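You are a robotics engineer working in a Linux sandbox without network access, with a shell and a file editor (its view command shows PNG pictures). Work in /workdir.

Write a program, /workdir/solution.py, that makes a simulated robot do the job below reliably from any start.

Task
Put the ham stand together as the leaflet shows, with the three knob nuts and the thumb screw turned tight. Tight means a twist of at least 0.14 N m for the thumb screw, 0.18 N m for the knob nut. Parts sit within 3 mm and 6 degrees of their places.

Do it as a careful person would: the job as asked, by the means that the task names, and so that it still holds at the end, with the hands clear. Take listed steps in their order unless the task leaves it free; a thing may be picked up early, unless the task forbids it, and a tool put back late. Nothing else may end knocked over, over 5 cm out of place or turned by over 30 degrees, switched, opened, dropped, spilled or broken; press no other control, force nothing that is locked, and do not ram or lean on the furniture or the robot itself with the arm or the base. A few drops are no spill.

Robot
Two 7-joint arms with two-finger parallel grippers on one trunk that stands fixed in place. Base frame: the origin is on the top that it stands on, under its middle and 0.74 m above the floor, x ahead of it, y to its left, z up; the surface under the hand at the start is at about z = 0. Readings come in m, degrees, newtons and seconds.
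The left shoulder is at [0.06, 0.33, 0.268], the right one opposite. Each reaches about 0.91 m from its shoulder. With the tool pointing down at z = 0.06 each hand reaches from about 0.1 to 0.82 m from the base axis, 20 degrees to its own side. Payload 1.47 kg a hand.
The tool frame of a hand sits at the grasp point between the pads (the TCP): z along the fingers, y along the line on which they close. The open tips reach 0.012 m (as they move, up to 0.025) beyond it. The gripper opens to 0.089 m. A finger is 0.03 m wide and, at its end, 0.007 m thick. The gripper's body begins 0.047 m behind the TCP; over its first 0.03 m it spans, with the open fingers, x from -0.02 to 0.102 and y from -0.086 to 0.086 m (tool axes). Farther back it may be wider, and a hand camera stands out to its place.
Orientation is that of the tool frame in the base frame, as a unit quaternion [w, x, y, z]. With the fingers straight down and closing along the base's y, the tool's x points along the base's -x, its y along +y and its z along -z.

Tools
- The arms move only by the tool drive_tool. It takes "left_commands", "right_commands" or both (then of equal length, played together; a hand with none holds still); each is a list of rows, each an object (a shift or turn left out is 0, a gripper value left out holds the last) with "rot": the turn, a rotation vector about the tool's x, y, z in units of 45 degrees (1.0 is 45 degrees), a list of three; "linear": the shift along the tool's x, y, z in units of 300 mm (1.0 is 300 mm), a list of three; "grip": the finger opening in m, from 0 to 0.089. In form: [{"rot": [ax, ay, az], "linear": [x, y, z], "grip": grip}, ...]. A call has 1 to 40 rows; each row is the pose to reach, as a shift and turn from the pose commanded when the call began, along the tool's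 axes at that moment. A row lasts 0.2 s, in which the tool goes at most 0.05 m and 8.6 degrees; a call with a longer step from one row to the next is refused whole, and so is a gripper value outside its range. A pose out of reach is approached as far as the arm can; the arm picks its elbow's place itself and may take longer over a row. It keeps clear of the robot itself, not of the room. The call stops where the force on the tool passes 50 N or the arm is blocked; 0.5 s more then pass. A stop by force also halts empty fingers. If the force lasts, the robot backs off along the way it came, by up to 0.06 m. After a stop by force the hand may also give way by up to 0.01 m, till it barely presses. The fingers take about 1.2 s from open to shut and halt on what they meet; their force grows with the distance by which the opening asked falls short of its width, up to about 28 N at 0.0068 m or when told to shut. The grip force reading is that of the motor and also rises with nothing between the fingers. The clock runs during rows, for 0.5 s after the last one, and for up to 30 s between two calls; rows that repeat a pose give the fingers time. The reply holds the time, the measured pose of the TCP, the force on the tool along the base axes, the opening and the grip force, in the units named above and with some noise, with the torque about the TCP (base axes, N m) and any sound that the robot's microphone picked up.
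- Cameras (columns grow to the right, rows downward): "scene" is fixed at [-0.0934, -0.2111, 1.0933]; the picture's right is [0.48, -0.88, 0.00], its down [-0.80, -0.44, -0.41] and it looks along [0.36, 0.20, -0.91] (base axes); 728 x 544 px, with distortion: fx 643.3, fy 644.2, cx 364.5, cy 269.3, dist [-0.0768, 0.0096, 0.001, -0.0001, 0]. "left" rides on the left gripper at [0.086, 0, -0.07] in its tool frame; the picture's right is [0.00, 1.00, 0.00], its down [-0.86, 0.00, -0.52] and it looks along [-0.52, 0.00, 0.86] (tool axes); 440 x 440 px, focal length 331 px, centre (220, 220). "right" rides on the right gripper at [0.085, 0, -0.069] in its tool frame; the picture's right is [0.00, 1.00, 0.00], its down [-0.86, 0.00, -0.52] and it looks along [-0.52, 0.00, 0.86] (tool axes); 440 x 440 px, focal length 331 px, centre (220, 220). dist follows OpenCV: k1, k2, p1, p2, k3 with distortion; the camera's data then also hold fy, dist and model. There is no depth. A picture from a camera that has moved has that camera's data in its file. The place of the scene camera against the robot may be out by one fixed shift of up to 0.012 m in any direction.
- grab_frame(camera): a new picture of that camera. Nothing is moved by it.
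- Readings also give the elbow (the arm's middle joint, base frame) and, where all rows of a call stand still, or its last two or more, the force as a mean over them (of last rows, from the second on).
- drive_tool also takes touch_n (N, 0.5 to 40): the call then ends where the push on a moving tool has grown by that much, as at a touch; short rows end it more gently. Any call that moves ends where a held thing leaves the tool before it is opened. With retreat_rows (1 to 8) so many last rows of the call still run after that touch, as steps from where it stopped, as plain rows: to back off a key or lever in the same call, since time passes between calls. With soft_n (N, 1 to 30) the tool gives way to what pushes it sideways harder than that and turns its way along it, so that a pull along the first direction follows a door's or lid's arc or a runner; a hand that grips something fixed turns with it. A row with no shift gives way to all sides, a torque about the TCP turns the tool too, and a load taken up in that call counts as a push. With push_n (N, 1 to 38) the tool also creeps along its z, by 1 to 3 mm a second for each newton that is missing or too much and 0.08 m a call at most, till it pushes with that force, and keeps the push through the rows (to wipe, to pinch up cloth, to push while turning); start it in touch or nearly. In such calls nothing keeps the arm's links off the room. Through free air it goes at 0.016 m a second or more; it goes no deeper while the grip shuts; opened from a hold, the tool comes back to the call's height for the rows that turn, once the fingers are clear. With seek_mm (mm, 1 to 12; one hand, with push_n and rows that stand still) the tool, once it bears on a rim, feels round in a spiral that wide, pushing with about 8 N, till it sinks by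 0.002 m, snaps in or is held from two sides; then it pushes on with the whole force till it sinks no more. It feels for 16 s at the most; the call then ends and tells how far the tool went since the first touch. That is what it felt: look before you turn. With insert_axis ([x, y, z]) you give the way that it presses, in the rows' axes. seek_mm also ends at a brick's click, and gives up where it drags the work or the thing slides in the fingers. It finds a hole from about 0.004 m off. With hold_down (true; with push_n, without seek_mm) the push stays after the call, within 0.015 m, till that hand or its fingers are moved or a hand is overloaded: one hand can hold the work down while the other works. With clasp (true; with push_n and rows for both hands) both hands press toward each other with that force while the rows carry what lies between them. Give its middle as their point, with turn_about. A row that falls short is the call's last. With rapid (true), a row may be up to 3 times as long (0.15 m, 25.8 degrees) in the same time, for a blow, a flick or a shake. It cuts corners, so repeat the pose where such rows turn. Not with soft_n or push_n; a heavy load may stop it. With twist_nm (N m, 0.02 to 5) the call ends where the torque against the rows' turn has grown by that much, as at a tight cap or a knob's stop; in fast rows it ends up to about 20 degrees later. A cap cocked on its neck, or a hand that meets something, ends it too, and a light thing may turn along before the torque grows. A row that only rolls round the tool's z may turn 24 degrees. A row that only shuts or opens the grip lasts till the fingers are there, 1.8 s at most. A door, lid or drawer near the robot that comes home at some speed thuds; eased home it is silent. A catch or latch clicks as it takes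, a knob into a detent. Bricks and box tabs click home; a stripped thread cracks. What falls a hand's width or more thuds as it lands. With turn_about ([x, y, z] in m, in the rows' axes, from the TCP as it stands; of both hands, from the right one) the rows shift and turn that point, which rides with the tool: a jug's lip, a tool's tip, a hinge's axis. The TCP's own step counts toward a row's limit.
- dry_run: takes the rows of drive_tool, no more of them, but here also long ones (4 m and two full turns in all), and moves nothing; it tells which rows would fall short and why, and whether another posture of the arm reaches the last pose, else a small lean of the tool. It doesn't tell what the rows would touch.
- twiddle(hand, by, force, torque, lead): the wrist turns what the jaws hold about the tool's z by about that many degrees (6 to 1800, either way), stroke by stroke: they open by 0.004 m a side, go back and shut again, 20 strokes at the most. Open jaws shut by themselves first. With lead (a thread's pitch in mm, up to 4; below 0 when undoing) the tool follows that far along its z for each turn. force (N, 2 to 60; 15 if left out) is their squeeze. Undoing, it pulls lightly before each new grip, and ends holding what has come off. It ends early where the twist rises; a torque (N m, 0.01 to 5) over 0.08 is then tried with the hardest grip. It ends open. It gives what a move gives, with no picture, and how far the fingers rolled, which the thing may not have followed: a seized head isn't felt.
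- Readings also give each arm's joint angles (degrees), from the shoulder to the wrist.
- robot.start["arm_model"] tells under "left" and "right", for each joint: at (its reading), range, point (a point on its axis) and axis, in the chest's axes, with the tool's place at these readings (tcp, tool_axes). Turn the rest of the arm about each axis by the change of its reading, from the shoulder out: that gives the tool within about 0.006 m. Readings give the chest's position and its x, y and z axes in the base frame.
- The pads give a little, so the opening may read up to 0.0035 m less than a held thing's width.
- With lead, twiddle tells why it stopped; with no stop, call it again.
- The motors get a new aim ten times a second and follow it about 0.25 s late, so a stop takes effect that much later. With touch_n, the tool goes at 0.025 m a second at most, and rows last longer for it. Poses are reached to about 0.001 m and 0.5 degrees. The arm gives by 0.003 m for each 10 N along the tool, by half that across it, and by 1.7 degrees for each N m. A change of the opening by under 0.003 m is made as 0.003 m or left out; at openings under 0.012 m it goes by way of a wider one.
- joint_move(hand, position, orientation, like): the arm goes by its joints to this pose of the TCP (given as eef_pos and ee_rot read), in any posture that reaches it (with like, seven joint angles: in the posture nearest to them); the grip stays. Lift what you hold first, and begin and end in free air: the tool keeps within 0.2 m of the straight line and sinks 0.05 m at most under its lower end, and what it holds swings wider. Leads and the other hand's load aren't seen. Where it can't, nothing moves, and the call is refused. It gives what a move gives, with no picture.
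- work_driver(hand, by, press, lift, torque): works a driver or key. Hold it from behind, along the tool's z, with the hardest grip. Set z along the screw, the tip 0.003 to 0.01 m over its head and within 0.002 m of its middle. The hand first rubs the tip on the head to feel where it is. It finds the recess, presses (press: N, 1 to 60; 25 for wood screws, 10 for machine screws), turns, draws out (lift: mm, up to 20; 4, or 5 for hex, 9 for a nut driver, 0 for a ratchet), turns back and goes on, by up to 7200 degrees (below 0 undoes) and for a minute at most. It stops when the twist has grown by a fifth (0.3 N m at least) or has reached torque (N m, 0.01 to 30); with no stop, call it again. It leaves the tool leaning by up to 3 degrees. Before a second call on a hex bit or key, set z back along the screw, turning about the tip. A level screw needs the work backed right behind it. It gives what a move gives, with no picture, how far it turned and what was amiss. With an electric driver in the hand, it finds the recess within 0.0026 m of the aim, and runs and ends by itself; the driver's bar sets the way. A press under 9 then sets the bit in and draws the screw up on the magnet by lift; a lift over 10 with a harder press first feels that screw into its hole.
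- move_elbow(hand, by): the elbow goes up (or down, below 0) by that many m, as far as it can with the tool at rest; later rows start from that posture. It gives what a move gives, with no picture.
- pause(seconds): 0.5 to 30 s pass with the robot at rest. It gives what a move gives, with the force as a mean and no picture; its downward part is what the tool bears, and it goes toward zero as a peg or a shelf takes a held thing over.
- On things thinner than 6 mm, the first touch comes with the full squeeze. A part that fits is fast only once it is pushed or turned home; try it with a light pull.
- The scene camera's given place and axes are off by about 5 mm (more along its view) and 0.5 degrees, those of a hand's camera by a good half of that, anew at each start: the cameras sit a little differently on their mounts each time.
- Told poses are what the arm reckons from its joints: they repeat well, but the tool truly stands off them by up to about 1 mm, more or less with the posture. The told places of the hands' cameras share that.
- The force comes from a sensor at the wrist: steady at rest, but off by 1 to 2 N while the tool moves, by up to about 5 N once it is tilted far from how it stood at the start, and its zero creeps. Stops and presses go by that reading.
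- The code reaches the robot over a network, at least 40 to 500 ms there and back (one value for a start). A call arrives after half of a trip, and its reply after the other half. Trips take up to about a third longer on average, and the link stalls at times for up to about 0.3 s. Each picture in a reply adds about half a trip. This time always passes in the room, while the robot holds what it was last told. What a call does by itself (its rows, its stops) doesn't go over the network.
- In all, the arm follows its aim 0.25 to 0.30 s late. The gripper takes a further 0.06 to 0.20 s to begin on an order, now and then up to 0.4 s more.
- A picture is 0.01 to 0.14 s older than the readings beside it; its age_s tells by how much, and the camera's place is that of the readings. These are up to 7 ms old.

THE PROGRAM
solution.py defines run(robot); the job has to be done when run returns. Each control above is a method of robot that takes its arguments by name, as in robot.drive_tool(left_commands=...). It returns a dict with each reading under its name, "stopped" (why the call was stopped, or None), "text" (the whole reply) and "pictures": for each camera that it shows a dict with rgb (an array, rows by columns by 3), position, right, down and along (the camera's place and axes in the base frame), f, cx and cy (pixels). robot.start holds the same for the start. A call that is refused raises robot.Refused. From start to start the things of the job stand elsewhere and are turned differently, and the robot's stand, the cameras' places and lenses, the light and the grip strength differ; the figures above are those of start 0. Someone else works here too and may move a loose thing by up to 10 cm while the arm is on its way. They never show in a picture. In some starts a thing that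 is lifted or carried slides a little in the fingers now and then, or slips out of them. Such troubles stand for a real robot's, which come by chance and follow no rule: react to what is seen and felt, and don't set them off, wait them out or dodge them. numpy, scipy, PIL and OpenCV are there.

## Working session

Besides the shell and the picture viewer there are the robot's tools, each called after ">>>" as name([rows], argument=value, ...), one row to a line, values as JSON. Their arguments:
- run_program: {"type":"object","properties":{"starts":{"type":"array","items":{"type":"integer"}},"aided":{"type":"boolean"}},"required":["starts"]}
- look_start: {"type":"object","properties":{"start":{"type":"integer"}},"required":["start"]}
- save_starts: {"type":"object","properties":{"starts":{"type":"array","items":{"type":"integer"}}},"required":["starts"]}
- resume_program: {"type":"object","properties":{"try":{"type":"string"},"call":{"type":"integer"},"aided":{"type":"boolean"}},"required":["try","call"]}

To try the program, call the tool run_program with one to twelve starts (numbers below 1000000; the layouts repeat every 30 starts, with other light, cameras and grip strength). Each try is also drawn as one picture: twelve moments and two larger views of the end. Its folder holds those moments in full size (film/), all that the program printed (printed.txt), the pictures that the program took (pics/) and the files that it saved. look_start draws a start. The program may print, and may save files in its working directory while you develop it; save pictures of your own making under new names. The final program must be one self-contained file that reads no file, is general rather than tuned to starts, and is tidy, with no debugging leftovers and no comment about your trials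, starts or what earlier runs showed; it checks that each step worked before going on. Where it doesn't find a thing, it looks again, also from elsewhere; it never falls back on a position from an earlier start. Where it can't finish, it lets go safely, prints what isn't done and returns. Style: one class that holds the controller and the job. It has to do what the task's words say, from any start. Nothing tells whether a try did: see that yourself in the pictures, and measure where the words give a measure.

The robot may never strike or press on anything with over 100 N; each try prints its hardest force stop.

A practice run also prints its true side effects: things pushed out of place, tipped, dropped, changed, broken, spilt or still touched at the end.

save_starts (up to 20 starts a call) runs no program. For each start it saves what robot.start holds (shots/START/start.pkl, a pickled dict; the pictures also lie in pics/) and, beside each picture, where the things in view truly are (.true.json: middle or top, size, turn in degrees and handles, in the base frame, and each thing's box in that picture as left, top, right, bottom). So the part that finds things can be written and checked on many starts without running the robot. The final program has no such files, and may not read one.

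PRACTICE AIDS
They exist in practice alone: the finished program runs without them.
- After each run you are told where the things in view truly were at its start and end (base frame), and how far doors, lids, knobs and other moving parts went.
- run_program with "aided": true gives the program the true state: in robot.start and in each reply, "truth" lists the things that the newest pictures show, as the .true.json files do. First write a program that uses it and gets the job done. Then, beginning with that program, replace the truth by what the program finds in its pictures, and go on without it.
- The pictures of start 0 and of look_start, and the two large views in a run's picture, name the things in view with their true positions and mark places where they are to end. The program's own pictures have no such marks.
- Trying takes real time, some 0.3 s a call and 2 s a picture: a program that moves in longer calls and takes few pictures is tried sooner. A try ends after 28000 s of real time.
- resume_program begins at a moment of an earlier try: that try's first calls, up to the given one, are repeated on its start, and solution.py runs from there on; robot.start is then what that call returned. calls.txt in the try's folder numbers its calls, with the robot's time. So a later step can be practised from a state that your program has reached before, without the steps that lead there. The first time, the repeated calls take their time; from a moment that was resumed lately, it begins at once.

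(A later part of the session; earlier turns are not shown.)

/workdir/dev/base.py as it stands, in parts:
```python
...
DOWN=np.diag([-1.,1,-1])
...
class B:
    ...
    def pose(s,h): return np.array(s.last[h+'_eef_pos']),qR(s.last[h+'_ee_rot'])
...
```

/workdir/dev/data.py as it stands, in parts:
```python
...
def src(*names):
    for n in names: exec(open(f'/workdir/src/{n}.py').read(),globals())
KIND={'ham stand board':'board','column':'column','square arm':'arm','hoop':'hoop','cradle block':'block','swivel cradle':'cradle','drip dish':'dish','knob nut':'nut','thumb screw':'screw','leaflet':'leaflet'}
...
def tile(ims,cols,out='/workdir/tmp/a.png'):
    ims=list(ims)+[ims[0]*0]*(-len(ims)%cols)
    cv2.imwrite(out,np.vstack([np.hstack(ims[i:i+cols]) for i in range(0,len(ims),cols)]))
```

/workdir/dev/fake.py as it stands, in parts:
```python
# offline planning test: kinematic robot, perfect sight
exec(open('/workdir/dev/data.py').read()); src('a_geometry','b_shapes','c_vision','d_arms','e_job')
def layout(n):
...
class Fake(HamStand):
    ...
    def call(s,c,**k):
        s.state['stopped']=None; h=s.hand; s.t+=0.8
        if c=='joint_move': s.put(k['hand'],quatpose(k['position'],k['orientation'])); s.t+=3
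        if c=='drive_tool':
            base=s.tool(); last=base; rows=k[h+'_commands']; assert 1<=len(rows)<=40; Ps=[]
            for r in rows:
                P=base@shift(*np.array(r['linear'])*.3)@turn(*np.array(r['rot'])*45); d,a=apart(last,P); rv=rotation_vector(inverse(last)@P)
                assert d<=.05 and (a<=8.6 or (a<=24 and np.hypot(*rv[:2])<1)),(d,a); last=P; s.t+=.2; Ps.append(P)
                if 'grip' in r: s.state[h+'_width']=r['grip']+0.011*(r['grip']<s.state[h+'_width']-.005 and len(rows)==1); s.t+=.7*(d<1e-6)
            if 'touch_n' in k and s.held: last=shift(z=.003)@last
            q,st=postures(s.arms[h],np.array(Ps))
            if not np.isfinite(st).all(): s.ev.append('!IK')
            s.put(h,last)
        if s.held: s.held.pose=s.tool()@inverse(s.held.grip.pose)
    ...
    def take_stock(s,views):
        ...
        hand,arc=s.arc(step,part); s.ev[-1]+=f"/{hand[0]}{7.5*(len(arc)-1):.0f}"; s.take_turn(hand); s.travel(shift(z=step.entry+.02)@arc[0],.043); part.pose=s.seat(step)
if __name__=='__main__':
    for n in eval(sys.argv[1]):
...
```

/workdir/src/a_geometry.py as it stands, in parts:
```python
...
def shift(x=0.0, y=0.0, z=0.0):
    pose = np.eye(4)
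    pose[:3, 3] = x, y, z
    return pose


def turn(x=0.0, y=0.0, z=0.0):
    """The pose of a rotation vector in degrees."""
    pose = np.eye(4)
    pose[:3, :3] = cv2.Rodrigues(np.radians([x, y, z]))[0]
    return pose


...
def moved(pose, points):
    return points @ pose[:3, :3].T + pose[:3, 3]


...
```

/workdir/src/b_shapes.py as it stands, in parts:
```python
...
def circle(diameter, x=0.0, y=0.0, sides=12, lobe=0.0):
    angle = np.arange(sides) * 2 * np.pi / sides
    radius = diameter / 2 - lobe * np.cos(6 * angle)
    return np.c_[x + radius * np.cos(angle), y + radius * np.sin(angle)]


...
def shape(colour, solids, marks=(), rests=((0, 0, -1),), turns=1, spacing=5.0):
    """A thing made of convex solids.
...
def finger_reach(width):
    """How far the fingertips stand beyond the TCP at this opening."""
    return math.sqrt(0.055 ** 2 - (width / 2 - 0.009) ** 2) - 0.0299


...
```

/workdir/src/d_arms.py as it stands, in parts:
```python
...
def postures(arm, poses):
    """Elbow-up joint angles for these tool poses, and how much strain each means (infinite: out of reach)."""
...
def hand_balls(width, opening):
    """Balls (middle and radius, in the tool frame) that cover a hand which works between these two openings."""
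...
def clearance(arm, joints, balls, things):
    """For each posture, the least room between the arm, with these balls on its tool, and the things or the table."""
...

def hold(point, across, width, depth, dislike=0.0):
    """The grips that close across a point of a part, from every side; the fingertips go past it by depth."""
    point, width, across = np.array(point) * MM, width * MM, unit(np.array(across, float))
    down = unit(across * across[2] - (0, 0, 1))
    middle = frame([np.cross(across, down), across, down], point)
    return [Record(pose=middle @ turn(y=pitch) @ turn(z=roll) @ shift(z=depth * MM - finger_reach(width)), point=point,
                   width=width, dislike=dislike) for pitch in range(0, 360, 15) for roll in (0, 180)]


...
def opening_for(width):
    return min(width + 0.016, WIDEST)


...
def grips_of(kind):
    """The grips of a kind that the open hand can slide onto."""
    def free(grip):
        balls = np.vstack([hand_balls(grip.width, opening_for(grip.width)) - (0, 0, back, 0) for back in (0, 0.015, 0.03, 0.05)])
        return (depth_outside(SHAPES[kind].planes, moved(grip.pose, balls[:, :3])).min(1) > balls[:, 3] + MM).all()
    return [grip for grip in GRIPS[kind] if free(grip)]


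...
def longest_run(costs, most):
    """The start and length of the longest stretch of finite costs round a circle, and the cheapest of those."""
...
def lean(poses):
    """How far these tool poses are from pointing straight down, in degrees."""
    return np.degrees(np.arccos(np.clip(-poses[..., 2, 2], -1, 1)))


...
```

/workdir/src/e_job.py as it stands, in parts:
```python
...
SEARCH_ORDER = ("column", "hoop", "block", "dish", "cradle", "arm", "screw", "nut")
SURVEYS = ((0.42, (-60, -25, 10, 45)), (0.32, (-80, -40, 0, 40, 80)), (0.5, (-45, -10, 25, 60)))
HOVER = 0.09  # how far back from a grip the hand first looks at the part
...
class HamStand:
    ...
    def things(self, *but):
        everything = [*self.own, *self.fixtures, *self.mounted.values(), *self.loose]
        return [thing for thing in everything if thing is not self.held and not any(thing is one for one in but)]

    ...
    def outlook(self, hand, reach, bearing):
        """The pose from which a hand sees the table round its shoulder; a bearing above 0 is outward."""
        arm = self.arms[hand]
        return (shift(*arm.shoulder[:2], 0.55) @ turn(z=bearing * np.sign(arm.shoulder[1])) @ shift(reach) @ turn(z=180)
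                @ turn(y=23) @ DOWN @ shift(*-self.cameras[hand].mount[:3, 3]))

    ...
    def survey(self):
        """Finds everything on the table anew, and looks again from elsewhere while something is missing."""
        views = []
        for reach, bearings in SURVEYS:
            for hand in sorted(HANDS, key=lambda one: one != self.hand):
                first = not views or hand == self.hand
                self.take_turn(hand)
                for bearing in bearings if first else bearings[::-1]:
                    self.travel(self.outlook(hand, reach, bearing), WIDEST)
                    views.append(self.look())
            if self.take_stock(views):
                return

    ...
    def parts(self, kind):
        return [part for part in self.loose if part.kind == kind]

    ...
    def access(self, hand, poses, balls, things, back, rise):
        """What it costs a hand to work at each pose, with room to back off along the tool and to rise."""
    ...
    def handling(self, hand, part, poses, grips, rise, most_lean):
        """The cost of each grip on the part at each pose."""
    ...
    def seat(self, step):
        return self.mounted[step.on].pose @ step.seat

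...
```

```bash
cd /workdir; sed -n 268,350p src/e_job.py; echo -------; sed -n 262,286p src/c_vision.py
```

```text
                            + sum(4 * math.exp(-np.linalg.norm(eye - view.told[:3, 3]) / 0.08) for view in views)
                            for k, eye in enumerate(eyes)])
        costs = {hand: self.access(hand, poses, self.balls(), self.things(), 0, 0) + dislike
                 for hand in ([self.hand] if self.held else HANDS)}
        hand = min(costs, key=lambda one: costs[one].min() + (one != self.hand))
        if not np.isfinite(costs[hand].min()):
            raise RuntimeError("no hand can look there")
        self.take_turn(hand)
        self.travel(poses[costs[hand].argmin()], None if self.held else WIDEST)
        return self.look()

    def find(self, thing):
        """Finds a thing that isn't where it was: from above that place, else by a new survey."""
        spot, views = moved(thing.pose, thing.shape.middle) * (1, 1, 0), []
        board = thing.kind == "board"
        for _ in range(3):
            views.append(self.vantage(spot, 0.45 if board else 0.36, views))
            known = self.things(*self.mounted.values()) if board else self.things(thing)
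            found = len(views) > 1 and searched(thing.kind, views, known, self.outline)
            if found:
                self.shift_stand(found.pose) if board else vars(thing).update(pose=found.pose)
                thing.lost = False
                return
        if self.held:
            raise RuntimeError(f"the {thing.kind} is not to be seen")
        self.survey()

    # ----------------------------------------------------------------------------------- planning

    def access(self, hand, poses, balls, things, back, rise):
        """What it costs a hand to work at each pose, with room to back off along the tool and to rise."""
        arm, costs = self.arms[hand], np.zeros(len(poses))
        for one, pose in self.balked:
            costs[(one == hand) & (np.linalg.norm(poses[:, :2, 3] - pose[:2, 3], axis=1) < 0.06)
                  & (np.einsum("nij,ij->n", poses[:, :3, :3], pose[:3, :3]) > 2.8)] = np.inf
        ways = [(0.0, 0.0)] + [(0.0, up) for up in np.arange(rise, 0.005, -0.02)]
        for behind, up in ways + [(behind, 0.0) for behind in np.arange(back, 0.005, -0.03)]:
            live = np.flatnonzero(np.isfinite(costs) & ((behind < rise + 0.005) * (lean(poses) < 3) * behind == 0))
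            if len(live):
                joints, strain = postures(arm, shift(z=up) @ poses[live] @ shift(z=-behind))
                live, joints, strain, costs[live] = live[np.isfinite(strain)], joints[np.isfinite(strain)], strain[np.isfinite(strain)], np.maximum(costs[live], strain)
                room = clearance(arm, joints, balls, things) if len(live) else np.zeros(0)
                costs[live] = np.maximum(costs[live], np.where(room > 0.002, strain + 2 * np.exp(-np.abs(room) / 0.006), np.inf))
        return costs

    def handling(self, hand, part, poses, grips, rise, most_lean):
        """The cost of each grip on the part at each pose."""
        tools = poses[:, None] @ np.array([grip.pose for grip in grips])
        widths = np.broadcast_to([grip.width for grip in grips], tools.shape[:2])
        costs = np.where(lean(tools) < most_lean, lean(tools) / 30, np.inf)
        costs[np.argsort(np.argsort(costs + np.random.default_rng(0).random(costs.shape), axis=None)).reshape(costs.shape) >= 1200] = np.inf
        for width in np.unique(widths):
            some = np.isfinite(costs) & (widths == width)
            costs[some] += self.access(hand, tools[some], hand_balls(width, opening_for(width)), self.things(part), HOVER * 0.7, rise)
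        return costs

    def plans(self, part, pose, goals, rise):
        """The ways to take the part from a pose to one of the goals with one grip, the best first."""
        every = [self.held.grip] if part is self.held and pose is part.pose else None
        for most_lean in (8, 33, 66):
            found = []
            for hand in [self.hand] if every else HANDS:
                grips, taking = every, np.zeros(1)
                if not every:
                    grips = [grip for grip in grips_of(part.kind) if abs((pose @ grip.pose)[2, 1]) < 0.35
                             and lean(goals @ grip.pose).min() < most_lean and lean(pose @ grip.pose) < most_lean]
                    if not grips:
                        continue
                    taking = self.handling(hand, part, pose[None], grips, self.lift_for(part), most_lean)[0]
                    taking += [grip.dislike + 4 * abs((pose @ grip.pose)[2, 1]) for grip in grips]
                    kept = [k for k in np.argsort(taking + [lean(goals @ grip.pose).min() / 30 for grip in grips])[:24]
                            if np.isfinite(taking[k])]
                    grips, taking = [grips[k] for k in kept], taking[kept] + 0.2 * (hand != self.hand)
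                if grips:
                    costs = self.handling(hand, part, goals, grips, rise, most_lean) + taking
                    costs += self.roll_cost(hand, pose, goals, grips)
                    found += [Record(cost=row.min(), hand=hand, grip=grips[row.argmin()], goal=k)
                              for k, row in enumerate(costs) if np.isfinite(row.min())]
            if found:
                return sorted(found, key=lambda plan: plan.cost)
        return []

    def roll_cost(self, hand, pose, goals, grips):
-------

    support is the share of its edges that the pictures show there, length how many pixels of them are in view.
    """
    if pivot is None:
        pivot = shift(*moved(thing.pose, thing.shape.middle)[:2], moved(thing.pose, thing.shape.corners)[:, 2].min())
    trial = Record(shape=thing.shape, pose=thing.pose, support=0.0, length=0.0, gain=0.0)
    nearest = min(np.linalg.norm(moved(thing.pose, thing.shape.middle) - view.told[:3, 3]) for view in views)
    stray = (unsure[:3].max() + 0.5 * unsure[3:].max() * thing.shape.radius) * views[0].focal / nearest
    step, chance = np.zeros(6), np.random.default_rng(0)
    for reach, count in ((int(np.clip(2.5 * stray, 4, 45)), 1500), (6, 1), (3, 1), (3, 0)):
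        samples = [edge_samples(view, trial, [other for other in [*others, *view.riders] if other is not thing], reach)
                   for view in views]
        if not any(samples):
            return trial
        samples = joined([sample for sample in samples if sample])
        if count:
            starts = step + chance.normal(size=(count, 6)) * unsure * np.linspace(0, 1.4, count)[:, None]
            step = best_step(samples, levers(samples, pivot @ shift(*step[:3])), unsure, step, starts,
                             np.geomspace(max(reach / 6, 1.0), 0.8, 2 + reach // 15))
            trial.pose = pivot @ stepped(step) @ inverse(pivot) @ thing.pose
    weights = samples.lengths * np.where(samples.contour, 1.0, 0.6)
    trial.length = weights.sum()
    trial.gain = weights @ (samples.strengths * np.exp(-0.5 * samples.places ** 2)).max(1)
    trial.support = trial.gain / trial.length
    return trial
```

```bash
cd /workdir; export OMP_NUM_THREADS=1 OPENBLAS_NUM_THREADS=1; sed -i 's/^SURVEYS = /OUTLOOKS = /; s/in SURVEYS:/in OUTLOOKS:/' src/e_job.py; grep -n "OUTLOOKS\|SURVEYS" src/e_job.py; timeout 500 python3 dev/fake.py '[0,2]' 2>&1 | tail -30
```

```text
20:OUTLOOKS = ((0.42, (-60, -25, 10, 45)), (0.32, (-80, -40, 0, 40, 80)), (0.5, (-45, -10, 25, 60)))
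192:        for reach, bearings in OUTLOOKS:
Traceback (most recent call last):
  File "/workdir/dev/fake.py", line 55, in <module>
    t=time.time(); f=Fake(n); f.work(); print(n,f'{f.t:.0f}s cpu{time.time()-t:.0f}',' '.join(f.ev),flush=True)
                              ~~~~~~^^
  File "<string>", line 633, in work
  File "<string>", line 623, in mount
  File "<string>", line 597, in advance
  File "<string>", line 336, in plans
  File "<string>", line 321, in handling
  File "<string>", line 308, in access
ValueError: shape mismatch: value array of shape (6,) could not be broadcast to indexing result of shape (0,)
```

```bash
cd /workdir; export OMP_NUM_THREADS=1 OPENBLAS_NUM_THREADS=1; python3 - <<'E'
s=open('src/e_job.py').read()
a=s.index("        ways = [(0.0, 0.0)] + [(0.0, up)"); b=s.index("    def handling(")
s=s[:a]+'''        stops = [shift(z=up) @ poses for up in (0.0, *np.arange(rise, 0.005, -0.02))]
        stops += [poses @ shift(z=-behind) for behind in np.arange(back, 0.005, -0.03)]
        for tools in stops:
            live = np.flatnonzero(np.isfinite(costs))
            if len(live):
                costs[live] = np.maximum(costs[live], effort(arm, tools[live], balls, things))
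        return costs

'''+s[b:]
open('src/e_job.py','w').write(s)
s=open('src/d_arms.py').read()
s=s.replace('''def hold(point''','''def effort(arm, poses, balls, things):
    """For each tool pose, what speaks against it: the arm's strain and a lack of room (infinite: it can't be)."""
    joints, costs = postures(arm, poses)
    reached = np.isfinite(costs)
    if reached.any():
        room = clearance(arm, joints[reached], balls, things)
        costs[reached] += np.where(room > 0.002, 2 * np.exp(-np.abs(room) / 0.006), np.inf)
    return costs


def hold(point''')
open('src/d_arms.py','w').write(s)
s=open('dev/data.py').read()
s=s.replace("exec(open(f'/workdir/src/{n}.py').read(),globals())","exec(compile(open(f'/workdir/src/{n}.py').read(),f'/workdir/src/{n}.py','exec'),globals())")
open('dev/data.py','w').write(s)
E
timeout 500 python3 dev/fake.py '[0,2]' 2>&1 | tail -30
```

```text
drip dish: the fingers did not close on the dish
Traceback (most recent call last):
  File "/workdir/dev/fake.py", line 55, in <module>
    t=time.time(); f=Fake(n); f.work(); print(n,f'{f.t:.0f}s cpu{time.time()-t:.0f}',' '.join(f.ev),flush=True)
                              ~~~~~~^^
  File "/workdir/src/e_job.py", line 631, in work
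    if not self.mount(step):
           ~~~~~~~~~~^^^^^^
  File "/workdir/src/e_job.py", line 621, in mount
    if self.advance(step):
       ~~~~~~~~~~~~^^^^^^
  File "/workdir/src/e_job.py", line 586, in advance
    self.find(thing)
    ~~~~~~~~~^^^^^^^
  File "/workdir/src/e_job.py", line 286, in find
    found = len(views) > 1 and searched(thing.kind, views, known, self.outline)
                               ~~~~~~~~^^^^^^^^^^^^^^^^^^^^^^^^^^^^^^^^^^^^^^^^
  File "/workdir/src/c_vision.py", line 341, in searched
    view.colours = view.colours or colour_shares(view)
                   ^^^^^^^^^^^^
AttributeError: 'types.SimpleNamespace' object has no attribute 'colours'
```

```bash
cd /workdir; export OMP_NUM_THREADS=1 OPENBLAS_NUM_THREADS=1; sed -i "s/r\['grip'\]+0.011\*(r/r['grip']+(0.011 if r['grip']>0 else 0.002)*(r/" dev/fake.py; (timeout 560 python3 dev/fake.py 'range(15)' > tmp/f1.txt 2>&1 &) ; timeout 560 python3 dev/fake.py 'range(15,30)' > tmp/f2.txt 2>&1; sleep 5; cat tmp/f1.txt tmp/f2.txt | grep -v "put together"
```

```text
0 334s cpu4 col:r0>0 nut:r0>0/r75 nut:r0>0/r75 blo:l0>0 nut:r0>0/r158 cra:r0w44>0 arm:l0>0 hoo:l0>0 scr:r0>0/r158 dis:r0w2>0
1 375s cpu5 col:l0>0 nut:l15>15/l75 nut:l0>0/l75 blo:r0>table0 blo:l30>30 nut:l30>30/l158 cra:r15w44>15 arm:r0>0 hoo:r0>0 scr:r0>0/r158 dis:r0w2>0
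2 329s cpu4 col:l0>0 nut:r0>0/r75 nut:l0>0/l75 blo:l0>0 nut:l0>0/l158 cra:r45w4>61 arm:l0>0 hoo:l1>0 scr:l0>0/l158 dis:l0w2>0
3 338s cpu4 col:l0>0 nut:r0>0/r75 nut:r0>0/r75 blo:l0>0 nut:l0>0/l158 cra:r15w44>15 arm:l0>0 hoo:l1>0 scr:r0>0/r158 dis:r0w2>0
4 359s cpu4 col:l0>0 nut:r0>0/r75 nut:r0>0/r75 blo:l0>0 nut:l0>0/l158 cra:r45w4>table0 cra:r0w44>0 arm:l0>0 hoo:l0>0 scr:r0>0/r158 dis:r0w2>0
swivel cradle: no hand can move the cradle
swivel cradle: no hand can move the cradle
swivel cradle: no hand can move the cradle
swivel cradle: no hand can move the cradle
swivel cradle: no hand can move the cradle
swivel cradle: no hand can move the cradle
swivel cradle: no hand can move the cradle
swivel cradle: no hand can move the cradle
Not done: swivel cradle, square arm, hoop, thumb screw, drip dish
5 193s cpu4 col:l0>0 nut:r0>0/r68 nut:l0>0/l68 blo:l0>0 nut:r0>0/r158
first knob nut of the column: no hand has room to turn the first knob nut of the column
first knob nut of the column: no hand has room to turn the first knob nut of the column
first knob nut of the column: no hand has room to turn the first knob nut of the column
first knob nut of the column: no hand has room to turn the first knob nut of the column
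first knob nut of the column: no hand has room to turn the first knob nut of the column
first knob nut of the column: no hand has room to turn the first knob nut of the column
first knob nut of the column: no hand has room to turn the first knob nut of the column
Not done: first knob nut of the column, second knob nut of the column, cradle block, knob nut of the cradle block, swivel cradle, square arm, hoop, thumb screw, drip dish
6 241s cpu11 col:l0>0 nut:l30>table90 nut:l45>45 nut:l30>30 nut:l30>30 nut:l30>30 nut:l30>30 nut:l30>30 nut:l30>30
7 333s cpu4 col:l30>30 nut:r0>0/r75 nut:l0>0/l75 blo:l0>0 nut:l0>0/l158 cra:r0w44>0 arm:l0>0 hoo:l1>0 scr:l0>0/l158 dis:r0w2>0
8 341s cpu4 col:l0>0 nut:r0>0/r75 nut:r0>0/r75 blo:l0>0 nut:l0>0/l158 cra:r0w44>0 arm:l0>0 hoo:l0>0 scr:r33>30/r158 dis:r0w2>0
10 337s cpu4 col:l0>0 nut:r0>0/r75 nut:r0>0/r75 blo:l0>0 nut:r0>0/r158 cra:r0w44>0 arm:l0>0 hoo:l1>0 scr:r30>30/r158 dis:r0w2>0
11 367s cpu4 col:r0 !IK>0 nut:r0>0/r75 nut:l0>0/l68 blo:l0>0 nut:l0>0/l158 cra:r30w4>table52 cra:r22w44>30 arm:l0>0 hoo:l1>0 scr:r0>0/r158 dis:r0w2>0
12 343s cpu4 col:l0>0 nut:r0>0/r75 nut:r0>0/r75 blo:l0>0 nut:l0>0/l158 cra:r15w44>15 arm:l0>0 hoo:l0>0 scr:l0>0/l158 dis:r0w2>0
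13 330s cpu4 col:l15>15 nut:r0>0/r75 nut:l0>0/l75 blo:l0>0 nut:l0>0/l158 cra:r0w44>0 arm:l0>0 hoo:l0>0 scr:l0>0/l158 dis:r0w2>0
15 330s cpu5 col:l30>30 nut:r15>15/r75 nut:l0>0/l68 blo:l0>0 nut:l0>0/l158 cra:l0w44>0 arm:l0>0 hoo:l2>0 scr:l15>15/l158 dis:r0w2>0
16 330s cpu4 col:r0>0 nut:l0>0/l75 nut:l0>0/l75 blo:r0>0 nut:l0>0/l158 cra:r0w44>0 arm:r0>0 hoo:r0>0 scr:r0>0/r158 dis:r0w2>0
18 347s cpu4 col:l15>15 nut:r0>0/r75 nut:l0>0/l60 blo:l0>0 nut:l0>0/l158 cra:l0w44>0 arm:l0>0 hoo:l1>0 scr:r15>15/l158 dis:r0w2>0
20 329s cpu3 col:l0>0 nut:r0>0/r75 nut:l0>0/l75 blo:l0>0 nut:l0>0/l158 cra:r0w44>0 arm:l0>0 hoo:l0>0 scr:l0>0/l158 dis:r0w2>0
22 322s cpu5 col:l0>0 nut:l0>0/l75 nut:l0>0/l75 blo:r0>0 nut:l0>0/l158 cra:l0w44>0 arm:l0>0 hoo:l1>0 scr:l0>0/l158 dis:l0w2>0
23 319s cpu5 col:r15>15 nut:r15>15/r75 nut:r0>0/r75 blo:l0>0 nut:l0>0/l158 cra:r15w44>15 arm:r0>0 hoo:r0>0 scr:r0>0/r158 dis:r0w2>0
24 325s cpu4 col:r0>0 nut:r0>0/r75 nut:r0>0/r75 blo:l0>0 nut:l0>0/l158 cra:r21w44>30 arm:l0>0 hoo:l0>0 scr:l0>0/l158 dis:r0w2>0
first knob nut of the column: no hand has room to turn the first knob nut of the column
first knob nut of the column: no hand has room to turn the first knob nut of the column
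first knob nut of the column: no hand has room to turn the first knob nut of the column
first knob nut of the column: no hand has room to turn the first knob nut of the column
first knob nut of the column: no hand has room to turn the first knob nut of the column
first knob nut of the column: no hand has room to turn the first knob nut of the column
first knob nut of the column: no hand has room to turn the first knob nut of the column
Not done: first knob nut of the column, second knob nut of the column, cradle block, knob nut of the cradle block, swivel cradle, square arm, hoop, thumb screw, drip dish
25 238s cpu10 col:l15>15 nut:l30>table90 nut:l45>45 nut:l45>45 nut:l45>45 nut:l45>45 nut:l45>45 nut:l45>45 nut:l45>45
26 335s cpu5 col:l0>0 nut:l0>0/l75 nut:r0>0/r75 blo:r0>0 nut:r15>15/r158 cra:r0w44>0 arm:l0>0 hoo:l0>0 scr:l0>0/l158 dis:l0w2>0
first knob nut of the column: no free way for the right hand
first knob nut of the column: no hand has room to turn the first knob nut of the column
first knob nut of the column: no hand has room to turn the first knob nut of the column
first knob nut of the column: no hand has room to turn the first knob nut of the column
first knob nut of the column: no hand has room to turn the first knob nut of the column
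first knob nut of the column: no hand has room to turn the first knob nut of the column
first knob nut of the column: no hand has room to turn the first knob nut of the column
first knob nut of the column: no hand has room to turn the first knob nut of the column
Not done: first knob nut of the column, second knob nut of the column, cradle block, knob nut of the cradle block, swivel cradle, square arm, hoop, thumb screw, drip dish
27 245s cpu3 col:l15>15 nut:r0>0/r22 nut:r0>0 nut:r0>0 nut:r0>0 nut:r0>0 nut:r0>0 nut:r0>0 nut:r0>0
28 327s cpu4 col:r0>0 nut:r0>0/r75 nut:r0>0/r75 blo:l0>0 nut:r15>15/r158 cra:l0w44>0 arm:r0>0 hoo:r1>0 scr:r15>15/r158 dis:l0w2>0
29 350s cpu5 col:r15>15 nut:r0 !IK>0/r75 nut:l0>0/l68 blo:l0>0 nut:l0>0/l158 cra:r15w44>15 arm:l0>0 hoo:l1>0 scr:l0>0/l158 dis:r0w2>0
```

```bash
cd /workdir; export OMP_NUM_THREADS=1 OPENBLAS_NUM_THREADS=1; cat tmp/f1.txt | tail -2; cat > dev/map.py <<'E'
exec(open('/workdir/dev/fake.py').read().split("if __name__")[0])
def plan_view(f,k=560):
    im=np.full((int(k*1.0),int(k*1.6),3),235,np.uint8)
    px=lambda p:np.round(np.c_[(0.8-p[:,1])*k,(0.85-p[:,0])*k]).astype(np.int32)
    for t in f.things():
        for c in t.shape.solids:
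            p=moved(t.pose,c); cv2.polylines(im,[cv2.convexHull(px(p))],True,(0,0,0) if t.kind!='leaflet' else (255,0,0),1)
        cv2.putText(im,t.kind[:3],tuple(px(t.pose[None,:3,3])[0]),0,.4,(0,0,255))
    for a in f.arms.values():
        for r in (.24,.70): cv2.circle(im,tuple(px(a.shoulder[None])[0]),int(r*k),(0,180,0))
    cv2.putText(im,str(f.n),(10,25),0,.8,(0,0,0)); return im
if __name__=='__main__':
    ims=[]
    for n in eval(sys.argv[1]):
        f=Fake(n); f.take_stock([]); ims.append(plan_view(f))
    tile(ims,2)
E
python3 dev/map.py '[5,6,25,27]'
```

```text
Not done: second knob nut of the column, cradle block, knob nut of the cradle block, swivel cradle, square arm, hoop, thumb screw, drip dish
14 265s cpu4 col:l15>15 nut:l15>15/l75 nut:l0>0 nut:l0>0 nut:l0>0 nut:l0>0 nut:l0>0 nut:l0>0 nut:l0>0 nut:l0>0
```

View /workdir/tmp/a.png

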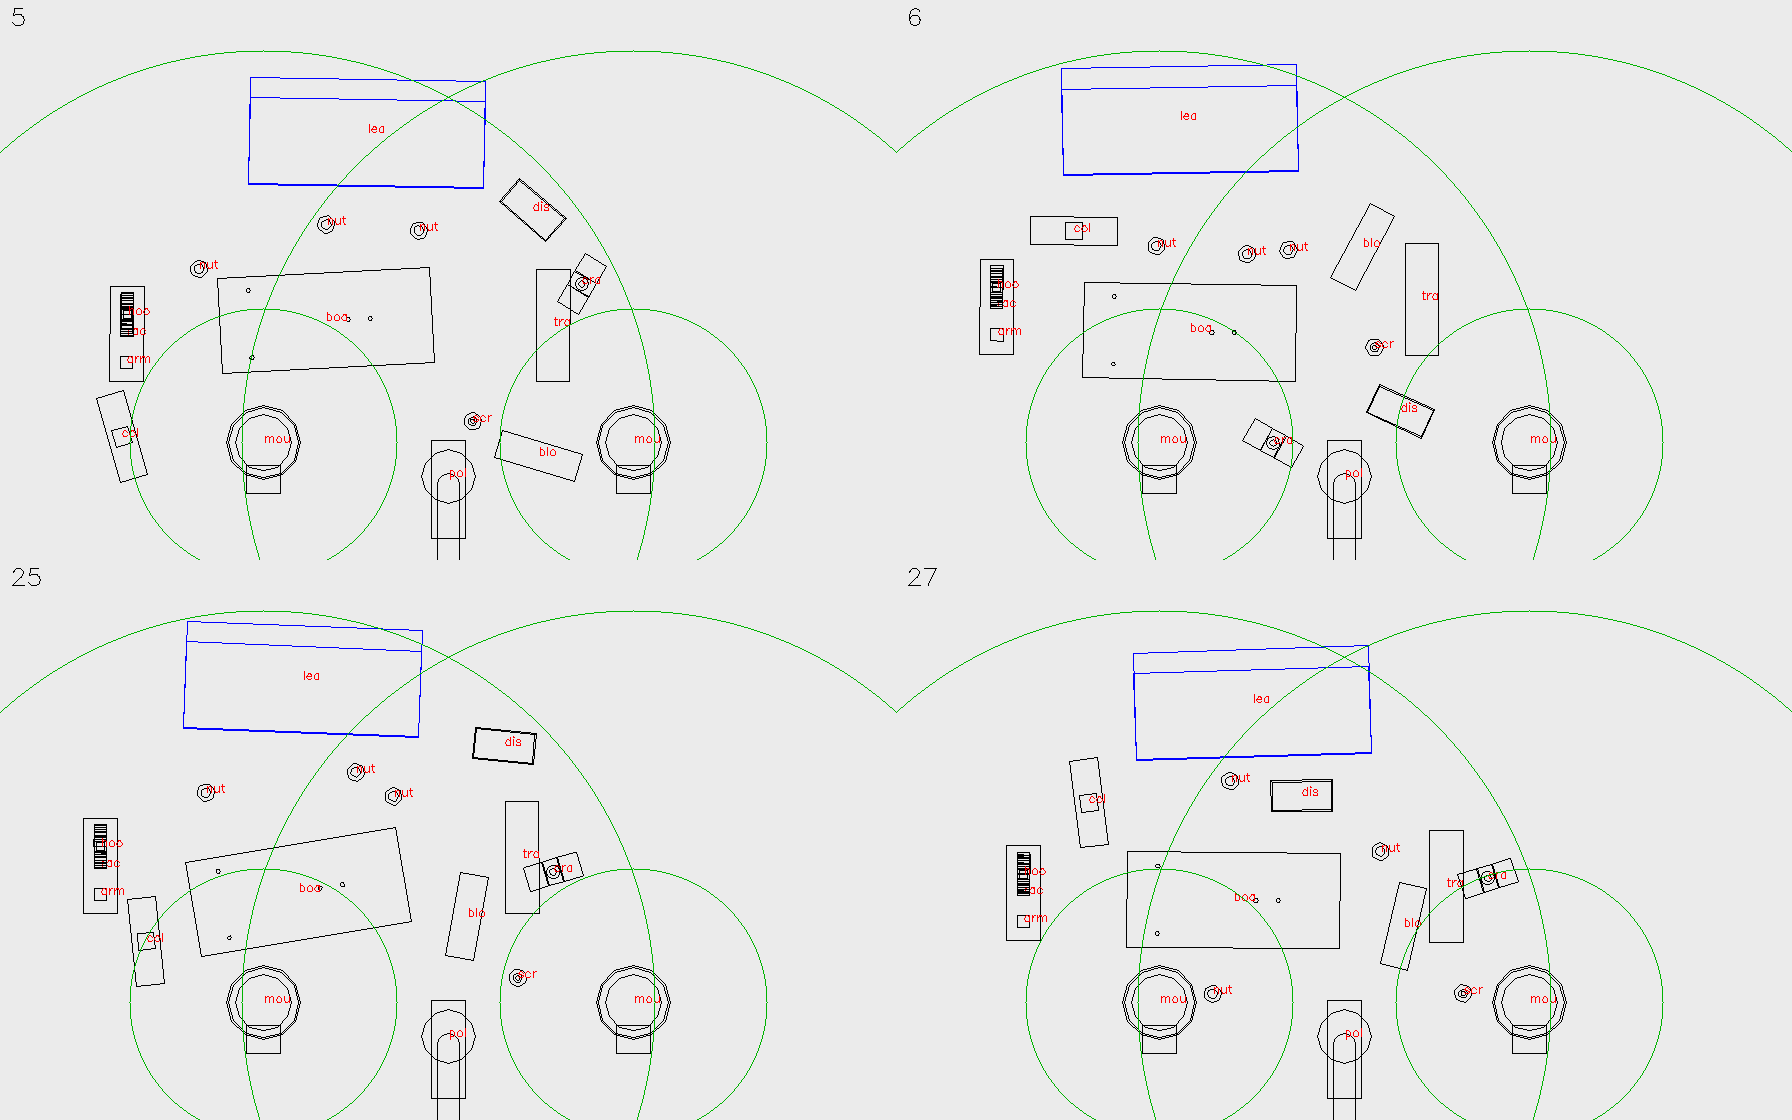

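```bash
cd /workdir; export OMP_NUM_THREADS=1 OPENBLAS_NUM_THREADS=1; cat > dev/t1.py <<'E'
exec(open('/workdir/dev/fake.py').read().split("if __name__")[0])
np.set_printoptions(precision=3,suppress=True,linewidth=200)
f=Fake(5); f.take_stock([]); print(f.arms['left'].limits.T, f.arms['left'].span, f.arms['left'].points)
print(postures(f.arms['left'],f.outlook('left',.42,45)[None]))
c=f.parts('cradle')[0]; print(c.pose)
G=[g for g in grips_of('cradle') if lean(c.pose@g.pose)<50]
for g in G:
    P=(c.pose@g.pose)[None]; j,s=postures(f.arms['right'],P)
    print(g.width,g.dislike,lean(P),s,j[0,6].round(),[(t.kind,r.round(4)) for t in f.things(c) for r in clearance(f.arms['right'],j,hand_balls(g.width,opening_for(g.width)),[t]) if r<.01])
for n in (6,25,27,14,1,18):
    f=Fake(n); f.take_stock([]); b=f.mounted['board']; f.loose=[p for p in f.loose if p.kind!='column']
    f.mounted['column']=Record(kind='column',shape=SHAPES['column'],pose=f.seat(STEPS[0]))
    for st in STEPS[1:3]:
        S=f.seat(st); out=[]
        for h in HANDS:
          for pitch in (0,15,-15,30,-30,45,-45):
            depth=5 if abs(pitch)<20 else 0
            P=np.array([S@shift(z=.012)@turn(z=-y)@DOWN@turn(y=pitch)@shift(z=depth*MM-finger_reach(.031)) for y in np.arange(0,360,7.5)])
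            c=f.access(h,P,hand_balls(.031,.043),f.things(),0,.03)
            out.append(f"{h[0]}{pitch}:{7.5*max(0,longest_run(np.where(c<2,c,np.inf),22)[1]-1):.0f}")
        print(n,[round(np.linalg.norm(S[:2,3]-a.shoulder[:2]),3) for a in f.arms.values()],' '.join(out))
E
python3 dev/t1.py; python3 dev/map.py '[14,28,22,1]'
```

```text
[[-175. -116. -175.   -3. -175.  -95. -175.]
 [ 175.  118.  175.  181.  175.  178.  175.]] 0.6488296285695472 [[0.06  0.33  0.268]
 [0.06  0.33  0.268]
 [0.054 0.254 0.551]
 [0.056 0.305 0.565]
 [0.066 0.654 0.595]
 [0.066 0.654 0.595]
 [0.068 0.731 0.498]]
(array([[-45.113, -36.127,   0.   , 119.982,   0.053,  73.142,  -0.123]]), array([0.003]))
[[ 0.502 -0.865  0.     0.344]
 [ 0.865  0.502  0.    -0.238]
 [ 0.     0.     1.     0.   ]
 [ 0.     0.     0.     1.   ]]
0.044 0.0 [0.] [0.216] -132.0 [('tray', np.float64(-0.0038))]
0.044 0.0 [0.] [0.215] 48.0 [('tray', np.float64(-0.0038))]
0.044 0.0 [15.] [0.416] -151.0 [('tray', np.float64(-0.0038))]
0.044 0.0 [15.] [0.105] 29.0 [('tray', np.float64(-0.0038))]
0.044 0.0 [30.] [1.004] -160.0 [('tray', np.float64(-0.0038))]
0.044 0.0 [30.] [0.075] 20.0 [('tray', np.float64(-0.0038))]
0.044 0.0 [45.] [inf] -164.0 [('tray', np.float64(-0.0038))]
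0.044 0.0 [45.] [0.07] 16.0 [('tray', np.float64(-0.0038))]
0.044 0.0 [45.] [1.331] -26.0 [('tray', np.float64(-0.0164))]
0.044 0.0 [45.] [1.535] 154.0 [('tray', np.float64(-0.0049))]
0.044 0.0 [30.] [1.123] -50.0 [('mount', np.float64(0.0071)), ('tray', np.float64(-0.0038))]
0.044 0.0 [30.] [1.122] 130.0 [('mount', np.float64(0.0071)), ('tray', np.float64(-0.0038))]
0.044 0.0 [15.] [0.583] -93.0 [('mount', np.float64(0.0096)), ('tray', np.float64(-0.0038))]
0.044 0.0 [15.] [0.582] 87.0 [('mount', np.float64(0.0097)), ('tray', np.float64(-0.0038))]
0.044 0.5 [0.] [0.213] -132.0 [('tray', np.float64(-0.0))]
0.044 0.5 [0.] [0.212] 48.0 [('tray', np.float64(-0.0))]
0.044 0.5 [15.] [0.404] -150.0 [('tray', np.float64(-0.0023))]
0.044 0.5 [15.] [0.1] 30.0 [('tray', np.float64(-0.0023))]
0.044 0.5 [30.] [0.98] -159.0 [('tray', np.float64(-0.0026))]
0.044 0.5 [30.] [0.072] 21.0 [('tray', np.float64(-0.0026))]
0.044 0.5 [45.] [inf] -164.0 [('tray', np.float64(-0.0038))]
0.044 0.5 [45.] [0.067] 16.0 [('tray', np.float64(-0.0038))]
0.044 0.5 [45.] [1.305] -27.0 [('tray', np.float64(-0.0121))]
0.044 0.5 [45.] [1.41] 153.0 [('tray', np.float64(-0.0038))]
0.044 0.5 [30.] [1.094] -53.0 [('mount', np.float64(0.004)), ('tray', np.float64(-0.0038))]
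0.044 0.5 [30.] [1.093] 127.0 [('mount', np.float64(0.0041)), ('tray', np.float64(-0.0038))]
0.044 0.5 [15.] [0.572] -95.0 [('mount', np.float64(0.0079)), ('tray', np.float64(-0.0031))]
0.044 0.5 [15.] [0.571] 85.0 [('mount', np.float64(0.008)), ('tray', np.float64(-0.0031))]
0.004 1.5 [47.553] [0.049] 105.0 []
0.004 1.5 [47.553] [0.047] -75.0 []
0.004 1.5 [49.314] [0.019] 111.0 []
0.004 1.5 [49.314] [0.013] -69.0 []
0.004 1.5 [49.314] [0.112] 97.0 []
0.004 1.5 [49.314] [0.112] -83.0 []
0.004 1.5 [47.553] [1.232] 59.0 [('mount', np.float64(-0.0111))]
0.004 1.5 [47.553] [1.232] -121.0 [('mount', np.float64(-0.0111))]
0.004 1.5 [49.314] [inf] 67.0 [('mount', np.float64(-0.0384))]
0.004 1.5 [49.314] [inf] -113.0 [('mount', np.float64(-0.0385))]
0.004 1.5 [49.314] [0.561] 52.0 [('tray', np.float64(0.0088))]
0.004 1.5 [49.314] [0.561] -128.0 [('tray', np.float64(0.0088))]
0.004 1.5 [47.553] [0.059] 107.0 []
0.004 1.5 [47.553] [0.056] -73.0 []
0.004 1.5 [49.314] [0.026] 113.0 []
0.004 1.5 [49.314] [0.017] -67.0 []
0.004 1.5 [49.314] [0.128] 99.0 []
0.004 1.5 [49.314] [0.128] -81.0 []
0.004 1.5 [47.553] [0.993] 59.0 [('mount', np.float64(0.0036))]
0.004 1.5 [47.553] [0.993] -121.0 [('mount', np.float64(0.0035))]
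0.004 1.5 [49.314] [2.11] 72.0 [('mount', np.float64(-0.0194)), ('tray', np.float64(0.0088))]
0.004 1.5 [49.314] [2.112] -108.0 [('mount', np.float64(-0.0194)), ('tray', np.float64(0.0088))]
0.004 1.5 [49.314] [0.484] 51.0 [('tray', np.float64(0.0088))]
0.004 1.5 [49.314] [0.484] -129.0 [('tray', np.float64(0.0088))]
6 [np.float64(0.163), np.float64(0.756)] l0:0 l15:0 l-15:0 l30:0 l-30:0 l45:0 l-45:38 r0:0 r15:0 r-15:0 r30:0 r-30:0 r45:0 r-45:0
6 [np.float64(0.273), np.float64(0.785)] l0:75 l15:45 l-15:120 l30:45 l-30:150 l45:0 l-45:158 r0:0 r15:0 r-15:0 r30:15 r-30:15 r45:30 r-45:30
25 [np.float64(0.131), np.float64(0.73)] l0:0 l15:0 l-15:0 l30:0 l-30:0 l45:0 l-45:15 r0:0 r15:0 r-15:0 r30:0 r-30:0 r45:0 r-45:0
25 [np.float64(0.248), np.float64(0.777)] l0:75 l15:30 l-15:120 l30:30 l-30:150 l45:0 l-45:158 r0:0 r15:0 r-15:0 r30:15 r-30:15 r45:22 r-45:22
27 [np.float64(0.124), np.float64(0.675)] l0:0 l15:0 l-15:0 l30:0 l-30:0 l45:0 l-45:0 r0:22 r15:0 r-15:0 r30:0 r-30:0 r45:0 r-45:0
27 [np.float64(0.244), np.float64(0.706)] l0:75 l15:22 l-15:120 l30:22 l-30:150 l45:0 l-45:158 r0:75 r15:38 r-15:38 r30:52 r-30:52 r45:30 r-45:30
14 [np.float64(0.484), np.float64(0.192)] l0:75 l15:38 l-15:68 l30:30 l-30:52 l45:38 l-45:68 r0:0 r15:0 r-15:0 r30:0 r-30:0 r45:0 r-45:30
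14 [np.float64(0.365), np.float64(0.307)] l0:8 l15:22 l-15:22 l30:45 l-30:45 l45:22 l-45:38 r0:8 r15:15 r-15:22 r30:15 r-30:52 r45:0 r-45:68
1 [np.float64(0.481), np.float64(0.228)] l0:75 l15:120 l-15:120 l30:82 l-30:68 l45:38 l-45:38 r0:0 r15:22 r-15:22 r30:45 r-30:22 r45:0 r-45:30
1 [np.float64(0.521), np.float64(0.311)] l0:75 l15:98 l-15:120 l30:105 l-30:150 l45:68 l-45:90 r0:75 r15:60 r-15:120 r30:68 r-30:150 r45:0 r-45:158
18 [np.float64(0.137), np.float64(0.657)] l0:0 l15:0 l-15:0 l30:0 l-30:0 l45:0 l-45:0 r0:75 r15:0 r-15:0 r30:0 r-30:0 r45:0 r-45:0
18 [np.float64(0.255), np.float64(0.706)] l0:75 l15:30 l-15:120 l30:30 l-30:150 l45:0 l-45:158 r0:75 r15:30 r-15:30 r30:45 r-30:45 r45:30 r-45:30
```

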